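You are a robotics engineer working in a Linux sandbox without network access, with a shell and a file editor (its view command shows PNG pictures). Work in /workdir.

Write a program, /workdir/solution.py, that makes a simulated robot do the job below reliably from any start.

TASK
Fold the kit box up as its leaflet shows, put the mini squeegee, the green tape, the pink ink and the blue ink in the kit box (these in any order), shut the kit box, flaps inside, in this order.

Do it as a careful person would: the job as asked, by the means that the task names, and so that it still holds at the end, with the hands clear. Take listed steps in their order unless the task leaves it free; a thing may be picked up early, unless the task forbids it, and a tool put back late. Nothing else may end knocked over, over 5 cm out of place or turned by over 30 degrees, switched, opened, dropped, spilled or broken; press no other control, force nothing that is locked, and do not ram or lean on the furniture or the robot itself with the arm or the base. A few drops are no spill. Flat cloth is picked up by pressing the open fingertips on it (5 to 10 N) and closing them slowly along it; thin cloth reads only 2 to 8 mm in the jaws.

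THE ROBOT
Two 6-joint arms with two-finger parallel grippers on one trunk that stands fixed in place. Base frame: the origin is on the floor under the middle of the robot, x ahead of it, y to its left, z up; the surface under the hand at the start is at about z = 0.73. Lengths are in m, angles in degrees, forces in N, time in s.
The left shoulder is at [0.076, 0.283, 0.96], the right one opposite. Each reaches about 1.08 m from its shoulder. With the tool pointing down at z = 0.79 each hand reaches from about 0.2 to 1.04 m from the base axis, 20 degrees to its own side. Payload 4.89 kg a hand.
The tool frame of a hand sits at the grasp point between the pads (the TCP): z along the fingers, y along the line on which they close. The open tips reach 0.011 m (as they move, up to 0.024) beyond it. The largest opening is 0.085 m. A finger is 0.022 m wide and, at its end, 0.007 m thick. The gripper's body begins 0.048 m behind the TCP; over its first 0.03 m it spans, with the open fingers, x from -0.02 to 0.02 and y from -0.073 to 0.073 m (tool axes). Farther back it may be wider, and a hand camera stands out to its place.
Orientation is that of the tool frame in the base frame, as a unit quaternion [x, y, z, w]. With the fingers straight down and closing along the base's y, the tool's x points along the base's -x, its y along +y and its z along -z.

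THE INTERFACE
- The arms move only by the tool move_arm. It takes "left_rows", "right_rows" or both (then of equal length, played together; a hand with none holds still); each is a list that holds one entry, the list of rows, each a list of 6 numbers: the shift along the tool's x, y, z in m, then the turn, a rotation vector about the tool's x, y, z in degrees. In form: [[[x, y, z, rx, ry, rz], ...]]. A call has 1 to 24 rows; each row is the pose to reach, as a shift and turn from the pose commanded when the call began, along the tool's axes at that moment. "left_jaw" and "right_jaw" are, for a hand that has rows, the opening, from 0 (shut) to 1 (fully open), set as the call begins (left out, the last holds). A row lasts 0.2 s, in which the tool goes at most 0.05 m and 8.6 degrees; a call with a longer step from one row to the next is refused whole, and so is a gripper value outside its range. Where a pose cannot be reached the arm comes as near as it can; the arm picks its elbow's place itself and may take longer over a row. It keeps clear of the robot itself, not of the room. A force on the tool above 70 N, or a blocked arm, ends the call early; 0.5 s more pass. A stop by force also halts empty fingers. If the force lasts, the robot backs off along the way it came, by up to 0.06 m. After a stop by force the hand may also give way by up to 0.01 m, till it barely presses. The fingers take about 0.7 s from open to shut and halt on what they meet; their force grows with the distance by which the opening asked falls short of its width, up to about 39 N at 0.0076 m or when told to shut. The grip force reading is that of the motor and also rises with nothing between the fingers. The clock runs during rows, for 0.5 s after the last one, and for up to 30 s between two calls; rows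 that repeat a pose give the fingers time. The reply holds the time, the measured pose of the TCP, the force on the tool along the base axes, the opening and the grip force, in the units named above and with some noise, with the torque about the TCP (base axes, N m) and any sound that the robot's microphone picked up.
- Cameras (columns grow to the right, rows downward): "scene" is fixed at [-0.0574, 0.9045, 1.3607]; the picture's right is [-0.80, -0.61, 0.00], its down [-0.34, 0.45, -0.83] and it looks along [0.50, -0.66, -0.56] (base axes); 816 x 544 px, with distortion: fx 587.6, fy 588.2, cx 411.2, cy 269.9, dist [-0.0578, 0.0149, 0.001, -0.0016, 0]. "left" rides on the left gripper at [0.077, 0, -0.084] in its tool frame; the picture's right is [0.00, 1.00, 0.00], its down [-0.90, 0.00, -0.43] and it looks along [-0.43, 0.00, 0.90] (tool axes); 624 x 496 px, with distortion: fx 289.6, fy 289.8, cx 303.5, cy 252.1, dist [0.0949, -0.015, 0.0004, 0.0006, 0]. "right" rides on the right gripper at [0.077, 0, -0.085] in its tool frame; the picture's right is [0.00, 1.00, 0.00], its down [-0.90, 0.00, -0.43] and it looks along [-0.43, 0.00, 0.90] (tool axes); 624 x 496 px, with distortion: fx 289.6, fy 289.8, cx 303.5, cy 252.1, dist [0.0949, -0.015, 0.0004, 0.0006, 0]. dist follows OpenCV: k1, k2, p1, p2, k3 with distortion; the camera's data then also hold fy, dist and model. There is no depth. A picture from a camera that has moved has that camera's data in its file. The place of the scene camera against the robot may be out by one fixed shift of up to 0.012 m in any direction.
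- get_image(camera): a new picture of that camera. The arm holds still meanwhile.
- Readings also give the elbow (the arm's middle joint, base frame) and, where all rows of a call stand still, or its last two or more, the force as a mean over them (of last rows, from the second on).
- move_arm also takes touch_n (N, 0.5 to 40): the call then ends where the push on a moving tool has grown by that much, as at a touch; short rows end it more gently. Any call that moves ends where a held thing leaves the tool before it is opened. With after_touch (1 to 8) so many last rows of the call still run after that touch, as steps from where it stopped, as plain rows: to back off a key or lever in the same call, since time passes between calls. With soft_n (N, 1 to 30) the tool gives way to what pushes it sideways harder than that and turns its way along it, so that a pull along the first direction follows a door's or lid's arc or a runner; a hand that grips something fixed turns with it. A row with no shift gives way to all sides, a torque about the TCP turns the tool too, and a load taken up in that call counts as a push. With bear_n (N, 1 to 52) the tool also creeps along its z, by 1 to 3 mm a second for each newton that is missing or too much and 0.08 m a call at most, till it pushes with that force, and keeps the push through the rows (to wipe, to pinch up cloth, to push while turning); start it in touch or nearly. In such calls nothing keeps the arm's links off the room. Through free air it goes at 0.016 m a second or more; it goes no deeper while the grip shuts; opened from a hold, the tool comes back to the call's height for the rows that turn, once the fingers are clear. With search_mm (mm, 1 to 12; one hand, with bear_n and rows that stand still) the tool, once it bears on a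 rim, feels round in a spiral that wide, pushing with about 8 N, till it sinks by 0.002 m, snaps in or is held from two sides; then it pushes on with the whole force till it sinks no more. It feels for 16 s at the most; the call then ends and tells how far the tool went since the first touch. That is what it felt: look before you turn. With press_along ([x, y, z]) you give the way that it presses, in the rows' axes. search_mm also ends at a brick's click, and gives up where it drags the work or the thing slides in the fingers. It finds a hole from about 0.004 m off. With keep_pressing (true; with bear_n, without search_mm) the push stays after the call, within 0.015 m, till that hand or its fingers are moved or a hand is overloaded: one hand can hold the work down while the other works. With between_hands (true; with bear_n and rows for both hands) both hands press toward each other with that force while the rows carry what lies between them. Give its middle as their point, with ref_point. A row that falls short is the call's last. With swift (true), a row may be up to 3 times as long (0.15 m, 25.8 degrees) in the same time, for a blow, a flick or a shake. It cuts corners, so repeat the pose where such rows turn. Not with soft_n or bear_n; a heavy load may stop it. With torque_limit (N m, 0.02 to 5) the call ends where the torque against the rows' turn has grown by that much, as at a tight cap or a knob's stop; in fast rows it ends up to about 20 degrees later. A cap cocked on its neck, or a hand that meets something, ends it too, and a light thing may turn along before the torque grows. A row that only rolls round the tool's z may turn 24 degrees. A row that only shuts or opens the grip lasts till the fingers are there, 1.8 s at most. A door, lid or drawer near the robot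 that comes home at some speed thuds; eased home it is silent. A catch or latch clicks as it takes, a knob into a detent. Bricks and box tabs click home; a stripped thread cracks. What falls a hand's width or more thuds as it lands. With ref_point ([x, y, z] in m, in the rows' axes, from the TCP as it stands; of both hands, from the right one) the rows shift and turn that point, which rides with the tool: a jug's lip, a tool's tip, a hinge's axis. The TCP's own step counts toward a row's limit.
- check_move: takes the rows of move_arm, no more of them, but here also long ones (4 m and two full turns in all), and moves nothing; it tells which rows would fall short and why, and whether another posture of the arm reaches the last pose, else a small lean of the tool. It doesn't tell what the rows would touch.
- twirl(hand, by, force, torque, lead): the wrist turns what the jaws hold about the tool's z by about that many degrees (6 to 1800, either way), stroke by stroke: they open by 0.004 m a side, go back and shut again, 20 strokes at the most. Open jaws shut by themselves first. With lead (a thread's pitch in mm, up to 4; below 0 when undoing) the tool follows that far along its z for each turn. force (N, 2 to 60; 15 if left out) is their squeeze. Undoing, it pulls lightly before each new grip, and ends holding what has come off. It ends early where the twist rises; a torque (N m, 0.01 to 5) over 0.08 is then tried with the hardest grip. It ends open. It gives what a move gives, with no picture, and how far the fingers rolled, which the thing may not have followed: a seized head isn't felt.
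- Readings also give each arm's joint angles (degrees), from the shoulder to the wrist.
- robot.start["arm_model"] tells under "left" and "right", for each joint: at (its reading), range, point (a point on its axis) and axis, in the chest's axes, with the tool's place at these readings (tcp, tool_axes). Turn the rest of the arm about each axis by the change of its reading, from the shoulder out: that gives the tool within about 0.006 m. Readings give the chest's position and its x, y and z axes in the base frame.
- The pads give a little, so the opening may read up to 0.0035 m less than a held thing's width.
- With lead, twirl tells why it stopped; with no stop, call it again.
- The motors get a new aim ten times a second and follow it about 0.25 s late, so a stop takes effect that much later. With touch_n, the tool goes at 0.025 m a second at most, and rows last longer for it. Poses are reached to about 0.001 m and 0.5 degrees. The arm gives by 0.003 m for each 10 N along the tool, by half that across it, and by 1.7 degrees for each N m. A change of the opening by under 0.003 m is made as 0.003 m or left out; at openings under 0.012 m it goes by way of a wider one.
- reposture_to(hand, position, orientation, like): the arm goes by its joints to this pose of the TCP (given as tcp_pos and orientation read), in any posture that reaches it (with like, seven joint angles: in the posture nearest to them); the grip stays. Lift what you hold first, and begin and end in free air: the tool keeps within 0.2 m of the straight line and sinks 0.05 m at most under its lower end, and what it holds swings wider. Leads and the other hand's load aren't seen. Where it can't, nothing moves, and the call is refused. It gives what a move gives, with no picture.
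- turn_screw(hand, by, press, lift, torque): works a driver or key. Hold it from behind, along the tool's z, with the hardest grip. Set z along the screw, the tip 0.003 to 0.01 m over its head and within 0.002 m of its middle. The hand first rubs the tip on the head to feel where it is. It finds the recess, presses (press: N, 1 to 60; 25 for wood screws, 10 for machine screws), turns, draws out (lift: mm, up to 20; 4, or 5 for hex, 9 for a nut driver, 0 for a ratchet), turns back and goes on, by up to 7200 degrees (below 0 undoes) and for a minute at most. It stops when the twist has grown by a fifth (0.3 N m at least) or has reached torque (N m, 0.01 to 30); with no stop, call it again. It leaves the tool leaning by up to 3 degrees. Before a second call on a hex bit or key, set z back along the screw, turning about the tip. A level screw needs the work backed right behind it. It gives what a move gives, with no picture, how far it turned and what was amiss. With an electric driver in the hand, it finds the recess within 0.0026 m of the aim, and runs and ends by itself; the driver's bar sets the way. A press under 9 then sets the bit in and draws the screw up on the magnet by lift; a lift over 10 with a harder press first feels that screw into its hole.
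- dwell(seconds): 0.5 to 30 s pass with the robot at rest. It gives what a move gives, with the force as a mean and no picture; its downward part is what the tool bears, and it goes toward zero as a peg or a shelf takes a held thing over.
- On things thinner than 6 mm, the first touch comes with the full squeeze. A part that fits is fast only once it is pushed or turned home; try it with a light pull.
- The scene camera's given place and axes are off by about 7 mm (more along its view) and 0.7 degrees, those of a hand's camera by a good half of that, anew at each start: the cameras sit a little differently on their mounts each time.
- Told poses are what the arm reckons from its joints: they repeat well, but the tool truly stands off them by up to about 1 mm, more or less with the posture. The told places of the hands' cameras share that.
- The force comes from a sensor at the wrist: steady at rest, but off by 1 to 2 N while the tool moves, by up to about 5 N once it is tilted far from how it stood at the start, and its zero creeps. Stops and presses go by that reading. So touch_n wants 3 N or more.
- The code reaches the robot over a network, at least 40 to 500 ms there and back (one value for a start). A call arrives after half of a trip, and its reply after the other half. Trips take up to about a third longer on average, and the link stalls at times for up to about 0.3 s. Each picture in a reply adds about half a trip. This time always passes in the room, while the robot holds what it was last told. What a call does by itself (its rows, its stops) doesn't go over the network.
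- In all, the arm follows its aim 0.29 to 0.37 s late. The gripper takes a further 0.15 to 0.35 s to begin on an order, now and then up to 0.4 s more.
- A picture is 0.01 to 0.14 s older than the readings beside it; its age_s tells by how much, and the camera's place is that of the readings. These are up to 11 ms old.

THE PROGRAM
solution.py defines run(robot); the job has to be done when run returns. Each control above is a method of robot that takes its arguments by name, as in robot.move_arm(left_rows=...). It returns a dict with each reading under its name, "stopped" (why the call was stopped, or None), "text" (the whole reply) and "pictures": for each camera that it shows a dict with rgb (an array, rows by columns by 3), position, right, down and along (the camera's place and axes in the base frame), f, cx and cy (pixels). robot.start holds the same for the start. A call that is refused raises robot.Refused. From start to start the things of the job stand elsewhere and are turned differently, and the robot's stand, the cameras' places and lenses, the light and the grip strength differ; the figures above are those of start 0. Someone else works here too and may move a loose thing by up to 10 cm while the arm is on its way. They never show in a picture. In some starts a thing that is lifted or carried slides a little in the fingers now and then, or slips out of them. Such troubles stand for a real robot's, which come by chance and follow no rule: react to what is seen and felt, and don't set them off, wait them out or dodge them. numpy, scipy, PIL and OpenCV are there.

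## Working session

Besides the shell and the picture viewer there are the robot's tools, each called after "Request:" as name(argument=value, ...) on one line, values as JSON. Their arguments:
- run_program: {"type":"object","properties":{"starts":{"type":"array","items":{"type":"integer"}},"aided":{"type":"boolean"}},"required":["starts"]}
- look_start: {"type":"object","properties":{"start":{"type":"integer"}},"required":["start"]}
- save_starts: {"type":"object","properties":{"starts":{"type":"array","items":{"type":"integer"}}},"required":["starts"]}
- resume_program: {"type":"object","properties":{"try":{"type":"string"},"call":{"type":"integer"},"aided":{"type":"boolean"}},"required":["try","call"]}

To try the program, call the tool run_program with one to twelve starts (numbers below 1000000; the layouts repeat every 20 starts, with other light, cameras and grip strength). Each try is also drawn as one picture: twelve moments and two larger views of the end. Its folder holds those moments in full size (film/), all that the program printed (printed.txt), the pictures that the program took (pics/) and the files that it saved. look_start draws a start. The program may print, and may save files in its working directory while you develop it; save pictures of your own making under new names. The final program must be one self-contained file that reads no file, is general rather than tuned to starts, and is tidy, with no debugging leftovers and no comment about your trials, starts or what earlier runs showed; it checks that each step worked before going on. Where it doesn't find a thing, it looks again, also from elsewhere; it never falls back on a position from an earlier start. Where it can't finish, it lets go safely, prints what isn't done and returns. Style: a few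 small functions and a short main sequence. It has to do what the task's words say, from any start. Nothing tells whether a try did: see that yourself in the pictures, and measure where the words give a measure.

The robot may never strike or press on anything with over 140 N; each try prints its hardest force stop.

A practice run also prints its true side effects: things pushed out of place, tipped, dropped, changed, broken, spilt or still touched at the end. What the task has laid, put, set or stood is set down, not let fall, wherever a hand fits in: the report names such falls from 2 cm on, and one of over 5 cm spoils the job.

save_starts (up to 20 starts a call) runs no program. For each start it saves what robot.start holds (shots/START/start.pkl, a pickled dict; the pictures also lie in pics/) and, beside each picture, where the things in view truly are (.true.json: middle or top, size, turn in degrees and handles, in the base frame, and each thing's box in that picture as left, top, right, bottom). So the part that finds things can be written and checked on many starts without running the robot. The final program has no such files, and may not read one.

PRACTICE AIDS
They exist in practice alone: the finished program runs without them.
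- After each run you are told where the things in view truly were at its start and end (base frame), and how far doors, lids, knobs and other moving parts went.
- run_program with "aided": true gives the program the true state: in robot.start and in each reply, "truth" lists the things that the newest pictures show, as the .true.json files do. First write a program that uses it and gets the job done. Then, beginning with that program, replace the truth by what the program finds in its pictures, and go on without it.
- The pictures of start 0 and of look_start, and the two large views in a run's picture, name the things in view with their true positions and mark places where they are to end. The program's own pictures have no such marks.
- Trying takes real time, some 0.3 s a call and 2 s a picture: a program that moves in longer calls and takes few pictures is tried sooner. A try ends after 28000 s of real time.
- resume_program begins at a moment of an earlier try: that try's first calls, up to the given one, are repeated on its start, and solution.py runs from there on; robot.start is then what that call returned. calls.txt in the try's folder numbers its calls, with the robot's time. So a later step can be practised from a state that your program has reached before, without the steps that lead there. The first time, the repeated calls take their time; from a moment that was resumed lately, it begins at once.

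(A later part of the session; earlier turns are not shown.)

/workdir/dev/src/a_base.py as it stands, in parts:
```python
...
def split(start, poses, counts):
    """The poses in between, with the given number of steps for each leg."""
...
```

Request:
run_program(starts=[208,209,210,211,212,213])

```text
start 208: the program ran to its end; ended at 834 s after 372 calls; force stops 0; side effects: none; picture: runs/088_start208/film.png
truly, at the start (base frame, m): kit box middle [0.406, 0.046, 0.731], turned 1.0 degrees; mini squeegee middle [0.58, -0.188, 0.739], turned 145.0 degrees; kit box inside top [0.406, 0.048, 0.733], turned 1.0 degrees; green tape middle [0.316, -0.204, 0.739], turned -81.0 degrees; pink ink middle [0.404, -0.224, 0.744], turned 80.0 degrees; blue ink middle [0.243, -0.025, 0.744], turned -103.0 degrees; letter i block middle [0.505, -0.4, 0.742], turned -110.0 degrees; box leaflet middle [0.724, 0.136, 0.863], turned -85.0 degrees; letter p block middle [0.395, -0.405, 0.742], turned -78.0 degrees; kit box right back ear middle [0.515, 0.164, 0.731], turned to 0.0 degrees (shut 90.0, open 0.0); kit box right side middle [0.517, 0.049, 0.731], turned to 0.0 degrees (shut 90.0, open 0.0); type leaflet middle [0.714, -0.66, 0.863], turned -90.0 degrees; kit box right lid wing middle [0.503, 0.278, 0.731], turned to 0.0 degrees (shut 90.0, open 0.0); kit box back wall middle [0.404, 0.162, 0.731], turned to -0.0 degrees (shut 90.0, open 0.0); kit box lid middle [0.402, 0.273, 0.731], turned to 0.0 degrees (shut 90.0, open 0.0); kit box right front ear middle [0.519, -0.069, 0.731], turned to -0.0 degrees (shut 90.0, open 0.0)
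truly, at the end (base frame, m): kit box middle [0.398, 0.027, 0.731], turned 0.0 degrees; mini squeegee middle [0.421, 0.003, 0.742], turned 90.0 degrees; kit box inside top [0.398, 0.029, 0.733], turned 0.0 degrees; green tape middle [0.374, 0.074, 0.742], turned -51.0 degrees; pink ink middle [0.437, 0.074, 0.747], turned 110.0 degrees; blue ink middle [0.358, 0.002, 0.747], turned -45.0 degrees; kit box lid middle [0.398, 0.034, 0.777], turned to 94.1 degrees (shut 90.0, open 0.0); kit box wall top middle [0.398, -0.061, 0.78], turned to 86.0 degrees (shut 90.0, open 0.0); kit box left lid wing middle [0.317, 0.032, 0.758], turned to 92.7 degrees (shut 90.0, open 0.0); kit box back wall middle [0.398, 0.12, 0.756], turned to 87.5 degrees (shut 90.0, open 0.0); kit box left side middle [0.311, 0.027, 0.756], turned to 89.6 degrees (shut 90.0, open 0.0); kit box left back ear middle [0.338, 0.116, 0.756], turned to 89.4 degrees (shut 90.0, open 0.0); kit box right lid wing middle [0.48, 0.031, 0.758], turned to 90.1 degrees (shut 90.0, open 0.0); kit box right back ear middle [0.458, 0.116, 0.756], turned to 89.4 degrees (shut 90.0, open 0.0); kit box right side middle [0.485, 0.027, 0.756], turned to 89.7 degrees (shut 90.0, open 0.0); kit box lid flap middle [0.398, -0.053, 0.755], turned to 85.3 degrees (shut 90.0, open 0.0)
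truly, parts that move: kit box right back ear turns from 90 (shut) to 0 (open) degrees: 0 at the start, -13.8 to 160.8 on the way, 89.4 at the end; kit box right side turns from 90 (shut) to 0 (open) degrees: 0 at the start, 0 to 141.2 on the way, 89.7 at the end; kit box right lid wing turns from 90 (shut) to 0 (open) degrees: 0 at the start, 0 to 159.5 on the way, 90.1 at the end; kit box back wall turns from 90 (shut) to 0 (open) degrees: -0 at the start, -2.1 to 87.5 on the way, 87.5 at the end; kit box lid turns from 90 (shut) to 0 (open) degrees: 0 at the start, -1.6 to 94.2 on the way, 94.1 at the end; kit box right front ear turns from 90 (shut) to 0 (open) degrees: -0 at the start, -13.8 to 157 on the way, 89.6 at the end; kit box lid flap turns from 90 (shut) to 0 (open) degrees: 0 at the start, 0 to 105.6 on the way, 85.3 at the end; kit box left back ear turns from 90 (shut) to 0 (open) degrees: 0 at the start, -15.7 to 160.9 on the way, 89.4 at the end
The kit box is folded, packed and shut.

start 209: the program ran to its end; ended at 771 s after 355 calls; force stops 0; side effects: none; picture: runs/088_start209/film.png
truly, at the start (base frame, m): kit box middle [0.474, 0.107, 0.731], turned -29.0 degrees; mini squeegee middle [0.585, -0.179, 0.739], turned -146.0 degrees; kit box inside top [0.474, 0.109, 0.733], turned -29.0 degrees; green tape middle [0.414, -0.168, 0.739], turned 115.0 degrees; pink ink middle [0.607, -0.353, 0.744], turned -147.0 degrees; blue ink middle [0.435, -0.333, 0.744], turned 115.0 degrees; kit box right side middle [0.571, 0.055, 0.731], turned to 0.0 degrees (shut 90.0, open 0.0); kit box right back ear middle [0.626, 0.156, 0.731], turned to 0.0 degrees (shut 90.0, open 0.0); kit box back wall middle [0.529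, 0.209, 0.731], turned to -0.0 degrees (shut 90.0, open 0.0); letter p block middle [0.495, -0.455, 0.742], turned -78.0 degrees; kit box right front ear middle [0.515, -0.049, 0.731], turned to -0.0 degrees (shut 90.0, open 0.0); kit box front wall middle [0.418, 0.006, 0.731], turned to -0.0 degrees (shut 90.0, open 0.0); kit box left side middle [0.376, 0.16, 0.731], turned to 0.0 degrees (shut 90.0, open 0.0); kit box left back ear middle [0.432, 0.261, 0.731], turned to 0.0 degrees (shut 90.0, open 0.0); kit box right lid wing middle [0.672, 0.261, 0.731], turned to 0.0 degrees (shut 90.0, open 0.0); kit box wall top middle [0.405, -0.018, 0.731], turned to -0.0 degrees (shut 90.0, open 0.0)
truly, at the end (base frame, m): kit box middle [0.399, 0.026, 0.731], turned -1.0 degrees; mini squeegee middle [0.424, 0.001, 0.742], turned -91.0 degrees; kit box inside top [0.399, 0.027, 0.733], turned -1.0 degrees; green tape middle [0.376, 0.073, 0.742], turned 144.0 degrees; kit box lid middle [0.399, 0.033, 0.778], turned to 93.7 degrees (shut 90.0, open 0.0); kit box wall top middle [0.398, -0.063, 0.78], turned to 85.9 degrees (shut 90.0, open 0.0); kit box left lid wing middle [0.318, 0.031, 0.759], turned to 92.9 degrees (shut 90.0, open 0.0); kit box back wall middle [0.4, 0.118, 0.756], turned to 87.5 degrees (shut 90.0, open 0.0); kit box left side middle [0.313, 0.027, 0.756], turned to 91.2 degrees (shut 90.0, open 0.0); kit box right lid wing middle [0.481, 0.029, 0.759], turned to 90.3 degrees (shut 90.0, open 0.0); kit box left back ear middle [0.341, 0.115, 0.755], turned to 89.7 degrees (shut 90.0, open 0.0); kit box lid flap middle [0.398, -0.055, 0.756], turned to 85.2 degrees (shut 90.0, open 0.0); kit box right side middle [0.485, 0.025, 0.756], turned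 to 90.4 degrees (shut 90.0, open 0.0); kit box right back ear middle [0.459, 0.113, 0.755], turned to 89.9 degrees (shut 90.0, open 0.0); kit box inner wall middle [0.398, -0.059, 0.756], turned to 94.0 degrees (shut 90.0, open 0.0); kit box front wall middle [0.398, -0.066, 0.756], turned to 89.5 degrees (shut 90.0, open 0.0)
truly, parts that move: kit box right side turns from 90 (shut) to 0 (open) degrees: 0 at the start, 0 to 141.3 on the way, 90.4 at the end; kit box right back ear turns from 90 (shut) to 0 (open) degrees: 0 at the start, -14.2 to 164 on the way, 89.9 at the end; kit box back wall turns from 90 (shut) to 0 (open) degrees: -0 at the start, -1.9 to 87.5 on the way, 87.5 at the end; kit box right front ear turns from 90 (shut) to 0 (open) degrees: -0 at the start, -14.2 to 156.3 on the way, 89.6 at the end; kit box front wall turns from 90 (shut) to 0 (open) degrees: -0 at the start, -0.1 to 91.5 on the way, 89.5 at the end; kit box left side turns from 90 (shut) to 0 (open) degrees: 0 at the start, -1 to 140.9 on the way, 91.2 at the end; kit box left back ear turns from 90 (shut) to 0 (open) degrees: 0 at the start, -13.3 to 162.9 on the way, 89.7 at the end; kit box right lid wing turns from 90 (shut) to 0 (open) degrees: 0 at the start, 0 to 159.4 on the way, 90.3 at the end
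The kit box is folded, packed and shut.

start 210: the program ran to its end; ended at 732 s after 368 calls; force stops 0; side effects: none; picture: runs/088_start210/film.png
truly, at the start (base frame, m): kit box middle [0.38, 0.193, 0.731], turned -17.0 degrees; mini squeegee middle [0.472, -0.065, 0.739], turned 100.0 degrees; kit box inside top [0.38, 0.195, 0.733], turned -17.0 degrees; green tape middle [0.514, -0.236, 0.739], turned -103.0 degrees; pink ink middle [0.557, -0.144, 0.744], turned -56.0 degrees; blue ink middle [0.637, 0.009, 0.744], turned 163.0 degrees; letter i block middle [0.555, -0.3, 0.742], turned -110.0 degrees; letter p block middle [0.445, -0.305, 0.742], turned -78.0 degrees; box leaflet middle [0.768, 0.337, 0.863], turned -108.0 degrees; kit box right back ear middle [0.519, 0.272, 0.731], turned to 0.0 degrees (shut 90.0, open 0.0); kit box right lid wing middle [0.542, 0.384, 0.731], turned to 0.0 degrees (shut 90.0, open 0.0); kit box right side middle [0.486, 0.162, 0.731], turned to 0.0 degrees (shut 90.0, open 0.0); kit box back wall middle [0.413, 0.304, 0.731], turned to -0.0 degrees (shut 90.0, open 0.0); leaf block middle [0.345, -0.41, 0.742], turned -10.0 degrees; kit box lid middle [0.444, 0.41, 0.731], turned to 0.0 degrees (shut 90.0, open 0.0); kit box right front ear middle [0.452, 0.049, 0.731], turned to -0.0 degrees (shut 90.0, open 0.0)
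truly, at the end (base frame, m): kit box middle [0.397, 0.025, 0.731], turned -1.0 degrees; mini squeegee middle [0.421, 0.001, 0.742], turned 90.0 degrees; kit box inside top [0.397, 0.027, 0.733], turned -1.0 degrees; pink ink middle [0.441, 0.072, 0.747], turned 19.0 degrees; kit box lid middle [0.397, 0.032, 0.776], turned to 94.4 degrees (shut 90.0, open 0.0); kit box wall top middle [0.396, -0.064, 0.78], turned to 85.0 degrees (shut 90.0, open 0.0); kit box left lid wing middle [0.316, 0.03, 0.758], turned to 93.5 degrees (shut 90.0, open 0.0); kit box back wall middle [0.398, 0.117, 0.756], turned to 87.6 degrees (shut 90.0, open 0.0); kit box left side middle [0.311, 0.026, 0.756], turned to 91.2 degrees (shut 90.0, open 0.0); kit box right lid wing middle [0.479, 0.028, 0.758], turned to 90.3 degrees (shut 90.0, open 0.0); kit box left back ear middle [0.339, 0.113, 0.755], turned to 90.9 degrees (shut 90.0, open 0.0); kit box right side middle [0.483, 0.024, 0.756], turned to 91.3 degrees (shut 90.0, open 0.0); kit box right back ear middle [0.457, 0.112, 0.755], turned to 90.7 degrees (shut 90.0, open 0.0); kit box inner wall middle [0.396, -0.06, 0.756], turned to 94.9 degrees (shut 90.0, open 0.0); kit box lid flap middle [0.396, -0.056, 0.754], turned to 84.5 degrees (shut 90.0, open 0.0); kit box front wall middle [0.396, -0.067, 0.756], turned to 89.5 degrees (shut 90.0, open 0.0)
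truly, parts that move: kit box right back ear turns from 90 (shut) to 0 (open) degrees: 0 at the start, -14.6 to 164.5 on the way, 90.7 at the end; kit box right lid wing turns from 90 (shut) to 0 (open) degrees: 0 at the start, 0 to 159.9 on the way, 90.3 at the end; kit box right side turns from 90 (shut) to 0 (open) degrees: 0 at the start, 0 to 141.6 on the way, 91.3 at the end; kit box back wall turns from 90 (shut) to 0 (open) degrees: -0 at the start, -1.8 to 87.6 on the way, 87.6 at the end; kit box lid turns from 90 (shut) to 0 (open) degrees: 0 at the start, -1.4 to 94.4 on the way, 94.4 at the end; kit box right front ear turns from 90 (shut) to 0 (open) degrees: -0 at the start, -14.7 to 158.6 on the way, 89.6 at the end; kit box lid flap turns from 90 (shut) to 0 (open) degrees: 0 at the start, 0 to 109.9 on the way, 84.5 at the end; kit box left lid wing turns from 90 (shut) to 0 (open) degrees: 0 at the start, 0 to 159.9 on the way, 93.5 at the end
The kit box is folded, packed and shut.

start 211: the program ran to its end; ended at 791 s after 401 calls; force stops 0; side effects: none; picture: runs/088_start211/film.png
truly, at the start (base frame, m): kit box middle [0.406, 0.263, 0.731], turned 4.0 degrees; mini squeegee middle [0.719, -0.035, 0.739], turned 51.0 degrees; kit box inside top [0.406, 0.264, 0.733], turned 4.0 degrees; green tape middle [0.631, -0.198, 0.739], turned -104.0 degrees; pink ink middle [0.58, 0.028, 0.744], turned 151.0 degrees; blue ink middle [0.483, -0.091, 0.744], turned 44.0 degrees; box leaflet middle [0.764, 0.336, 0.863], turned -93.0 degrees; letter i block middle [0.605, -0.3, 0.742], turned -110.0 degrees; kit box right side middle [0.516, 0.27, 0.731], turned to 0.0 degrees (shut 90.0, open 0.0); letter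 p block middle [0.495, -0.305, 0.742], turned -78.0 degrees; kit box right back ear middle [0.509, 0.385, 0.731], turned to 0.0 degrees (shut 90.0, open 0.0); kit box right front ear middle [0.524, 0.153, 0.731], turned to -0.0 degrees (shut 90.0, open 0.0); kit box back wall middle [0.399, 0.378, 0.731], turned to -0.0 degrees (shut 90.0, open 0.0); kit box front wall middle [0.413, 0.147, 0.731], turned to -0.0 degrees (shut 90.0, open 0.0); type leaflet middle [0.814, -0.56, 0.863], turned -90.0 degrees; kit box right lid wing middle [0.492, 0.498, 0.731], turned to 0.0 degrees (shut 90.0, open 0.0)
truly, at the end (base frame, m): kit box middle [0.398, 0.026, 0.731], turned -1.0 degrees; kit box inside top [0.398, 0.028, 0.733], turned -1.0 degrees; green tape middle [0.375, 0.074, 0.742], turned -75.0 degrees; pink ink middle [0.439, 0.072, 0.747], turned -134.0 degrees; kit box lid middle [0.398, 0.033, 0.778], turned to 93.8 degrees (shut 90.0, open 0.0); kit box wall top middle [0.397, -0.063, 0.78], turned to 84.0 degrees (shut 90.0, open 0.0); kit box left lid wing middle [0.317, 0.031, 0.759], turned to 92.8 degrees (shut 90.0, open 0.0); kit box back wall middle [0.399, 0.118, 0.756], turned to 87.5 degrees (shut 90.0, open 0.0); kit box left side middle [0.312, 0.027, 0.756], turned to 91.3 degrees (shut 90.0, open 0.0); kit box right lid wing middle [0.48, 0.029, 0.759], turned to 89.9 degrees (shut 90.0, open 0.0); kit box left back ear middle [0.34, 0.115, 0.755], turned to 89.8 degrees (shut 90.0, open 0.0); kit box right side middle [0.484, 0.025, 0.756], turned to 91.3 degrees (shut 90.0, open 0.0); kit box lid flap middle [0.397, -0.054, 0.756], turned to 85.8 degrees (shut 90.0, open 0.0); kit box right back ear middle [0.458, 0.113, 0.755], turned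 to 90.2 degrees (shut 90.0, open 0.0); kit box inner wall middle [0.397, -0.059, 0.757], turned to 95.2 degrees (shut 90.0, open 0.0); kit box front wall middle [0.397, -0.066, 0.756], turned to 89.4 degrees (shut 90.0, open 0.0)
truly, parts that move: kit box right side turns from 90 (shut) to 0 (open) degrees: 0 at the start, 0 to 141.5 on the way, 91.3 at the end; kit box right back ear turns from 90 (shut) to 0 (open) degrees: 0 at the start, -14.4 to 163.3 on the way, 90.2 at the end; kit box right front ear turns from 90 (shut) to 0 (open) degrees: -0 at the start, -14.4 to 157.9 on the way, 89.6 at the end; kit box back wall turns from 90 (shut) to 0 (open) degrees: -0 at the start, -1.9 to 87.5 on the way, 87.5 at the end; kit box front wall turns from 90 (shut) to 0 (open) degrees: -0 at the start, -0.1 to 91.1 on the way, 89.4 at the end; kit box right lid wing turns from 90 (shut) to 0 (open) degrees: 0 at the start, 0 to 159.4 on the way, 89.9 at the end; kit box lid turns from 90 (shut) to 0 (open) degrees: 0 at the start, -1.4 to 93.8 on the way, 93.8 at the end; kit box lid flap turns from 90 (shut) to 0 (open) degrees: 0 at the start, 0 to 104.5 on the way, 85.8 at the end
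The kit box is folded, packed and shut.

start 212: the program ran to its end; ended at 838 s after 397 calls; force stops 0; side effects: none; picture: runs/088_start212/film.png
truly, at the start (base frame, m): kit box middle [0.472, 0.274, 0.731], turned 29.0 degrees; mini squeegee middle [0.529, -0.238, 0.739], turned 167.0 degrees; kit box inside top [0.471, 0.275, 0.733], turned 29.0 degrees; green tape middle [0.531, -0.022, 0.739], turned -57.0 degrees; pink ink middle [0.659, -0.07, 0.744], turned -13.0 degrees; blue ink middle [0.375, 0.007, 0.744], turned -104.0 degrees; kit box right back ear middle [0.513, 0.428, 0.731], turned to 0.0 degrees (shut 90.0, open 0.0); kit box right side middle [0.569, 0.327, 0.731], turned to 0.0 degrees (shut 90.0, open 0.0); box leaflet middle [0.75, 0.256, 0.863], turned -79.0 degrees; letter i block middle [0.555, -0.35, 0.742], turned -110.0 degrees; kit box back wall middle [0.416, 0.375, 0.731], turned to -0.0 degrees (shut 90.0, open 0.0); kit box right lid wing middle [0.449, 0.523, 0.731], turned to 0.0 degrees (shut 90.0, open 0.0); kit box right front ear middle [0.626, 0.224, 0.731], turned to -0.0 degrees (shut 90.0, open 0.0); kit box lid middle [0.363, 0.472, 0.731], turned to 0.0 degrees (shut 90.0, open 0.0); kit box front wall middle [0.528, 0.172, 0.731], turned to -0.0 degrees (shut 90.0, open 0.0); kit box wall top middle [0.541, 0.148, 0.731], turned to -0.0 degrees (shut 90.0, open 0.0)
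truly, at the end (base frame, m): kit box middle [0.397, 0.026, 0.731], turned 0.0 degrees; mini squeegee middle [0.42, 0.003, 0.742], turned -90.0 degrees; kit box inside top [0.397, 0.028, 0.733], turned 0.0 degrees; green tape middle [0.373, 0.072, 0.742], turned -28.0 degrees; pink ink middle [0.437, 0.073, 0.747], turned 17.0 degrees; blue ink middle [0.357, 0.002, 0.747], turned -86.0 degrees; kit box lid middle [0.397, 0.033, 0.777], turned to 94.0 degrees (shut 90.0, open 0.0); kit box wall top middle [0.397, -0.062, 0.78], turned to 84.5 degrees (shut 90.0, open 0.0); kit box left lid wing middle [0.317, 0.031, 0.758], turned to 94.2 degrees (shut 90.0, open 0.0); kit box back wall middle [0.398, 0.119, 0.756], turned to 87.6 degrees (shut 90.0, open 0.0); kit box left side middle [0.311, 0.027, 0.756], turned to 91.2 degrees (shut 90.0, open 0.0); kit box right lid wing middle [0.479, 0.03, 0.758], turned to 90.4 degrees (shut 90.0, open 0.0); kit box left back ear middle [0.339, 0.114, 0.755], turned to 90.9 degrees (shut 90.0, open 0.0); kit box right side middle [0.483, 0.026, 0.756], turned to 91.2 degrees (shut 90.0, open 0.0); kit box right back ear middle [0.457, 0.114, 0.755], turned to 90.8 degrees (shut 90.0, open 0.0); kit box lid flap middle [0.397, -0.054, 0.755], turned to 85.2 degrees (shut 90.0, open 0.0)
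truly, parts that move: kit box right back ear turns from 90 (shut) to 0 (open) degrees: 0 at the start, -14.7 to 164.7 on the way, 90.8 at the end; kit box right side turns from 90 (shut) to 0 (open) degrees: 0 at the start, 0 to 141.6 on the way, 91.2 at the end; kit box back wall turns from 90 (shut) to 0 (open) degrees: -0 at the start, -1.9 to 87.6 on the way, 87.6 at the end; kit box right lid wing turns from 90 (shut) to 0 (open) degrees: 0 at the start, 0 to 160.1 on the way, 90.4 at the end; kit box right front ear turns from 90 (shut) to 0 (open) degrees: -0 at the start, -14.7 to 157.8 on the way, 89.6 at the end; kit box lid turns from 90 (shut) to 0 (open) degrees: 0 at the start, -1.3 to 94 on the way, 94 at the end; kit box front wall turns from 90 (shut) to 0 (open) degrees: -0 at the start, -0.1 to 90.8 on the way, 89.5 at the end; kit box wall top turns from 90 (shut) to 0 (open) degrees: -0 at the start, -0 to 90.6 on the way, 84.5 at the end
The kit box is folded, packed and shut.

start 213: the program ran to its end; ended at 825 s after 401 calls; force stops 0; side effects: none; picture: runs/088_start213/film.png
truly, at the start (base frame, m): kit box middle [0.484, 0.168, 0.731], turned -21.0 degrees; mini squeegee middle [0.635, -0.025, 0.739], turned -119.0 degrees; kit box inside top [0.485, 0.169, 0.733], turned -21.0 degrees; green tape middle [0.619, -0.141, 0.739], turned 136.0 degrees; pink ink middle [0.472, -0.114, 0.744], turned -140.0 degrees; blue ink middle [0.359, -0.112, 0.744], turned -71.0 degrees; letter i block middle [0.605, -0.35, 0.742], turned -110.0 degrees; kit box right side middle [0.588, 0.128, 0.731], turned to 0.0 degrees (shut 90.0, open 0.0); kit box back wall middle [0.527, 0.276, 0.731], turned to -0.0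 degrees (shut 90.0, open 0.0); kit box right back ear middle [0.629, 0.235, 0.731], turned to 0.0 degrees (shut 90.0, open 0.0); kit box front wall middle [0.442, 0.06, 0.731], turned to -0.0 degrees (shut 90.0, open 0.0); letter p block middle [0.495, -0.355, 0.742], turned -78.0 degrees; kit box left side middle [0.381, 0.208, 0.731], turned to 0.0 degrees (shut 90.0, open 0.0); kit box right front ear middle [0.545, 0.018, 0.731], turned to -0.0 degrees (shut 90.0, open 0.0); kit box wall top middle [0.432, 0.035, 0.731], turned to -0.0 degrees (shut 90.0, open 0.0); kit box left back ear middle [0.423, 0.315, 0.731], turned to 0.0 degrees (shut 90.0, open 0.0)
truly, at the end (base frame, m): kit box middle [0.398, 0.026, 0.731], turned -1.0 degrees; mini squeegee middle [0.422, 0.001, 0.742], turned -91.0 degrees; kit box inside top [0.398, 0.027, 0.733], turned -1.0 degrees; green tape middle [0.374, 0.074, 0.742], turned 150.0 degrees; pink ink middle [0.439, 0.073, 0.747], turned -141.0 degrees; blue ink middle [0.356, 0.001, 0.747], turned -42.0 degrees; kit box lid middle [0.398, 0.033, 0.777], turned to 94.3 degrees (shut 90.0, open 0.0); kit box wall top middle [0.397, -0.063, 0.78], turned to 84.9 degrees (shut 90.0, open 0.0); kit box left lid wing middle [0.317, 0.031, 0.758], turned to 93.3 degrees (shut 90.0, open 0.0); kit box back wall middle [0.399, 0.118, 0.756], turned to 87.5 degrees (shut 90.0, open 0.0); kit box left side middle [0.312, 0.027, 0.756], turned to 89.9 degrees (shut 90.0, open 0.0); kit box left back ear middle [0.34, 0.115, 0.756], turned to 89.4 degrees (shut 90.0, open 0.0); kit box right lid wing middle [0.48, 0.029, 0.758], turned to 90.2 degrees (shut 90.0, open 0.0); kit box right side middle [0.484, 0.025, 0.756], turned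 to 90.7 degrees (shut 90.0, open 0.0); kit box right back ear middle [0.458, 0.113, 0.755], turned to 89.5 degrees (shut 90.0, open 0.0); kit box inner wall middle [0.397, -0.059, 0.756], turned to 94.6 degrees (shut 90.0, open 0.0)
truly, parts that move: kit box right side turns from 90 (shut) to 0 (open) degrees: 0 at the start, 0 to 140.6 on the way, 90.7 at the end; kit box back wall turns from 90 (shut) to 0 (open) degrees: -0 at the start, -1.8 to 87.5 on the way, 87.5 at the end; kit box right back ear turns from 90 (shut) to 0 (open) degrees: 0 at the start, -12.6 to 163.1 on the way, 89.5 at the end; kit box front wall turns from 90 (shut) to 0 (open) degrees: -0 at the start, -0.1 to 90.8 on the way, 89.4 at the end; kit box left side turns from 90 (shut) to 0 (open) degrees: 0 at the start, 0 to 141.3 on the way, 89.9 at the end; kit box right front ear turns from 90 (shut) to 0 (open) degrees: -0 at the start, -12.6 to 158.2 on the way, 89.6 at the end; kit box wall top turns from 90 (shut) to 0 (open) degrees: -0 at the start, -0.1 to 90.9 on the way, 84.9 at the end; kit box left back ear turns from 90 (shut) to 0 (open) degrees: 0 at the start, -14.1 to 160.8 on the way, 89.4 at the end
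The kit box is folded, packed and shut.
```

```bash
cd /workdir/dev; cat > endpics.py <<'E'
import sys,glob,cv2,numpy as np
tiles=[]
for run in sys.argv[2:]:
    fs=sorted(glob.glob(f'/workdir/runs/{run}/pics/*_right.png'))
    a,b=cv2.imread(fs[-3]),cv2.imread(fs[-1])
    t=cv2.hconcat([cv2.resize(a[40:340,150:460],(248,240),interpolation=cv2.INTER_AREA),cv2.resize(b[0:400,60:560],(300,240),interpolation=cv2.INTER_AREA)])
    cv2.putText(t,run.split('start')[1],(4,22),0,.7,(0,0,255),2); tiles.append(t)
while len(tiles)%2: tiles.append(0*tiles[0])
cv2.imwrite(sys.argv[1],cv2.vconcat([cv2.hconcat(tiles[i:i+2]) for i in range(0,len(tiles),2)]))
E
python3 endpics.py /tmp/end_a.png 088_start2{08,09,10,11,12,13}
```

```text
(no output)
```

View /tmp/end_a.png

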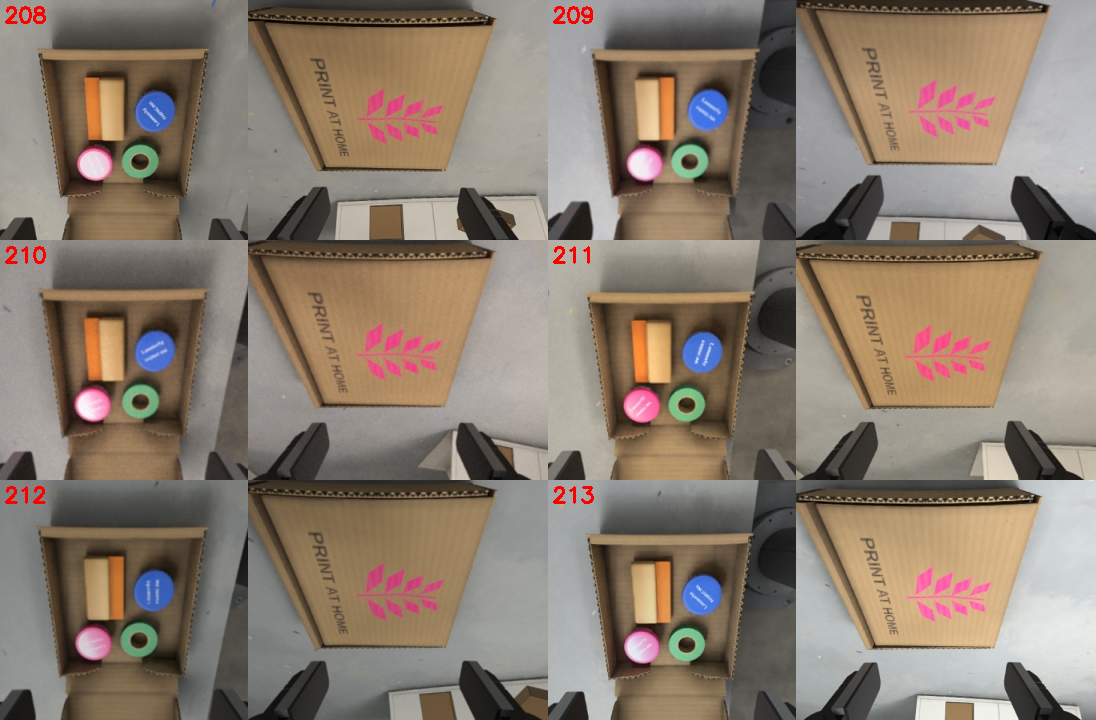

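```bash
cd /workdir && md5sum solution.py && wc -l solution.py && ls dev && ls | head -50
```

```text
af9c11751750047599a27b8148da21fb  solution.py
1179 solution.py
build.sh
dims.py
endpics.py
ev_things.py
layouts.py
lib0.py
lib1.py
lib2.py
lib3.py
margins.py
mosaic.py
pry.py
res.py
run_dbg.py
src
src_bak1
src_bak2
src_bak3
src_bak4
sub.py
t1.py
t2.py
t3.py
t4.py
t_slide.py
things.py
util.py
vt.py
dev
pics
runs
shots
solution.py
start0
```

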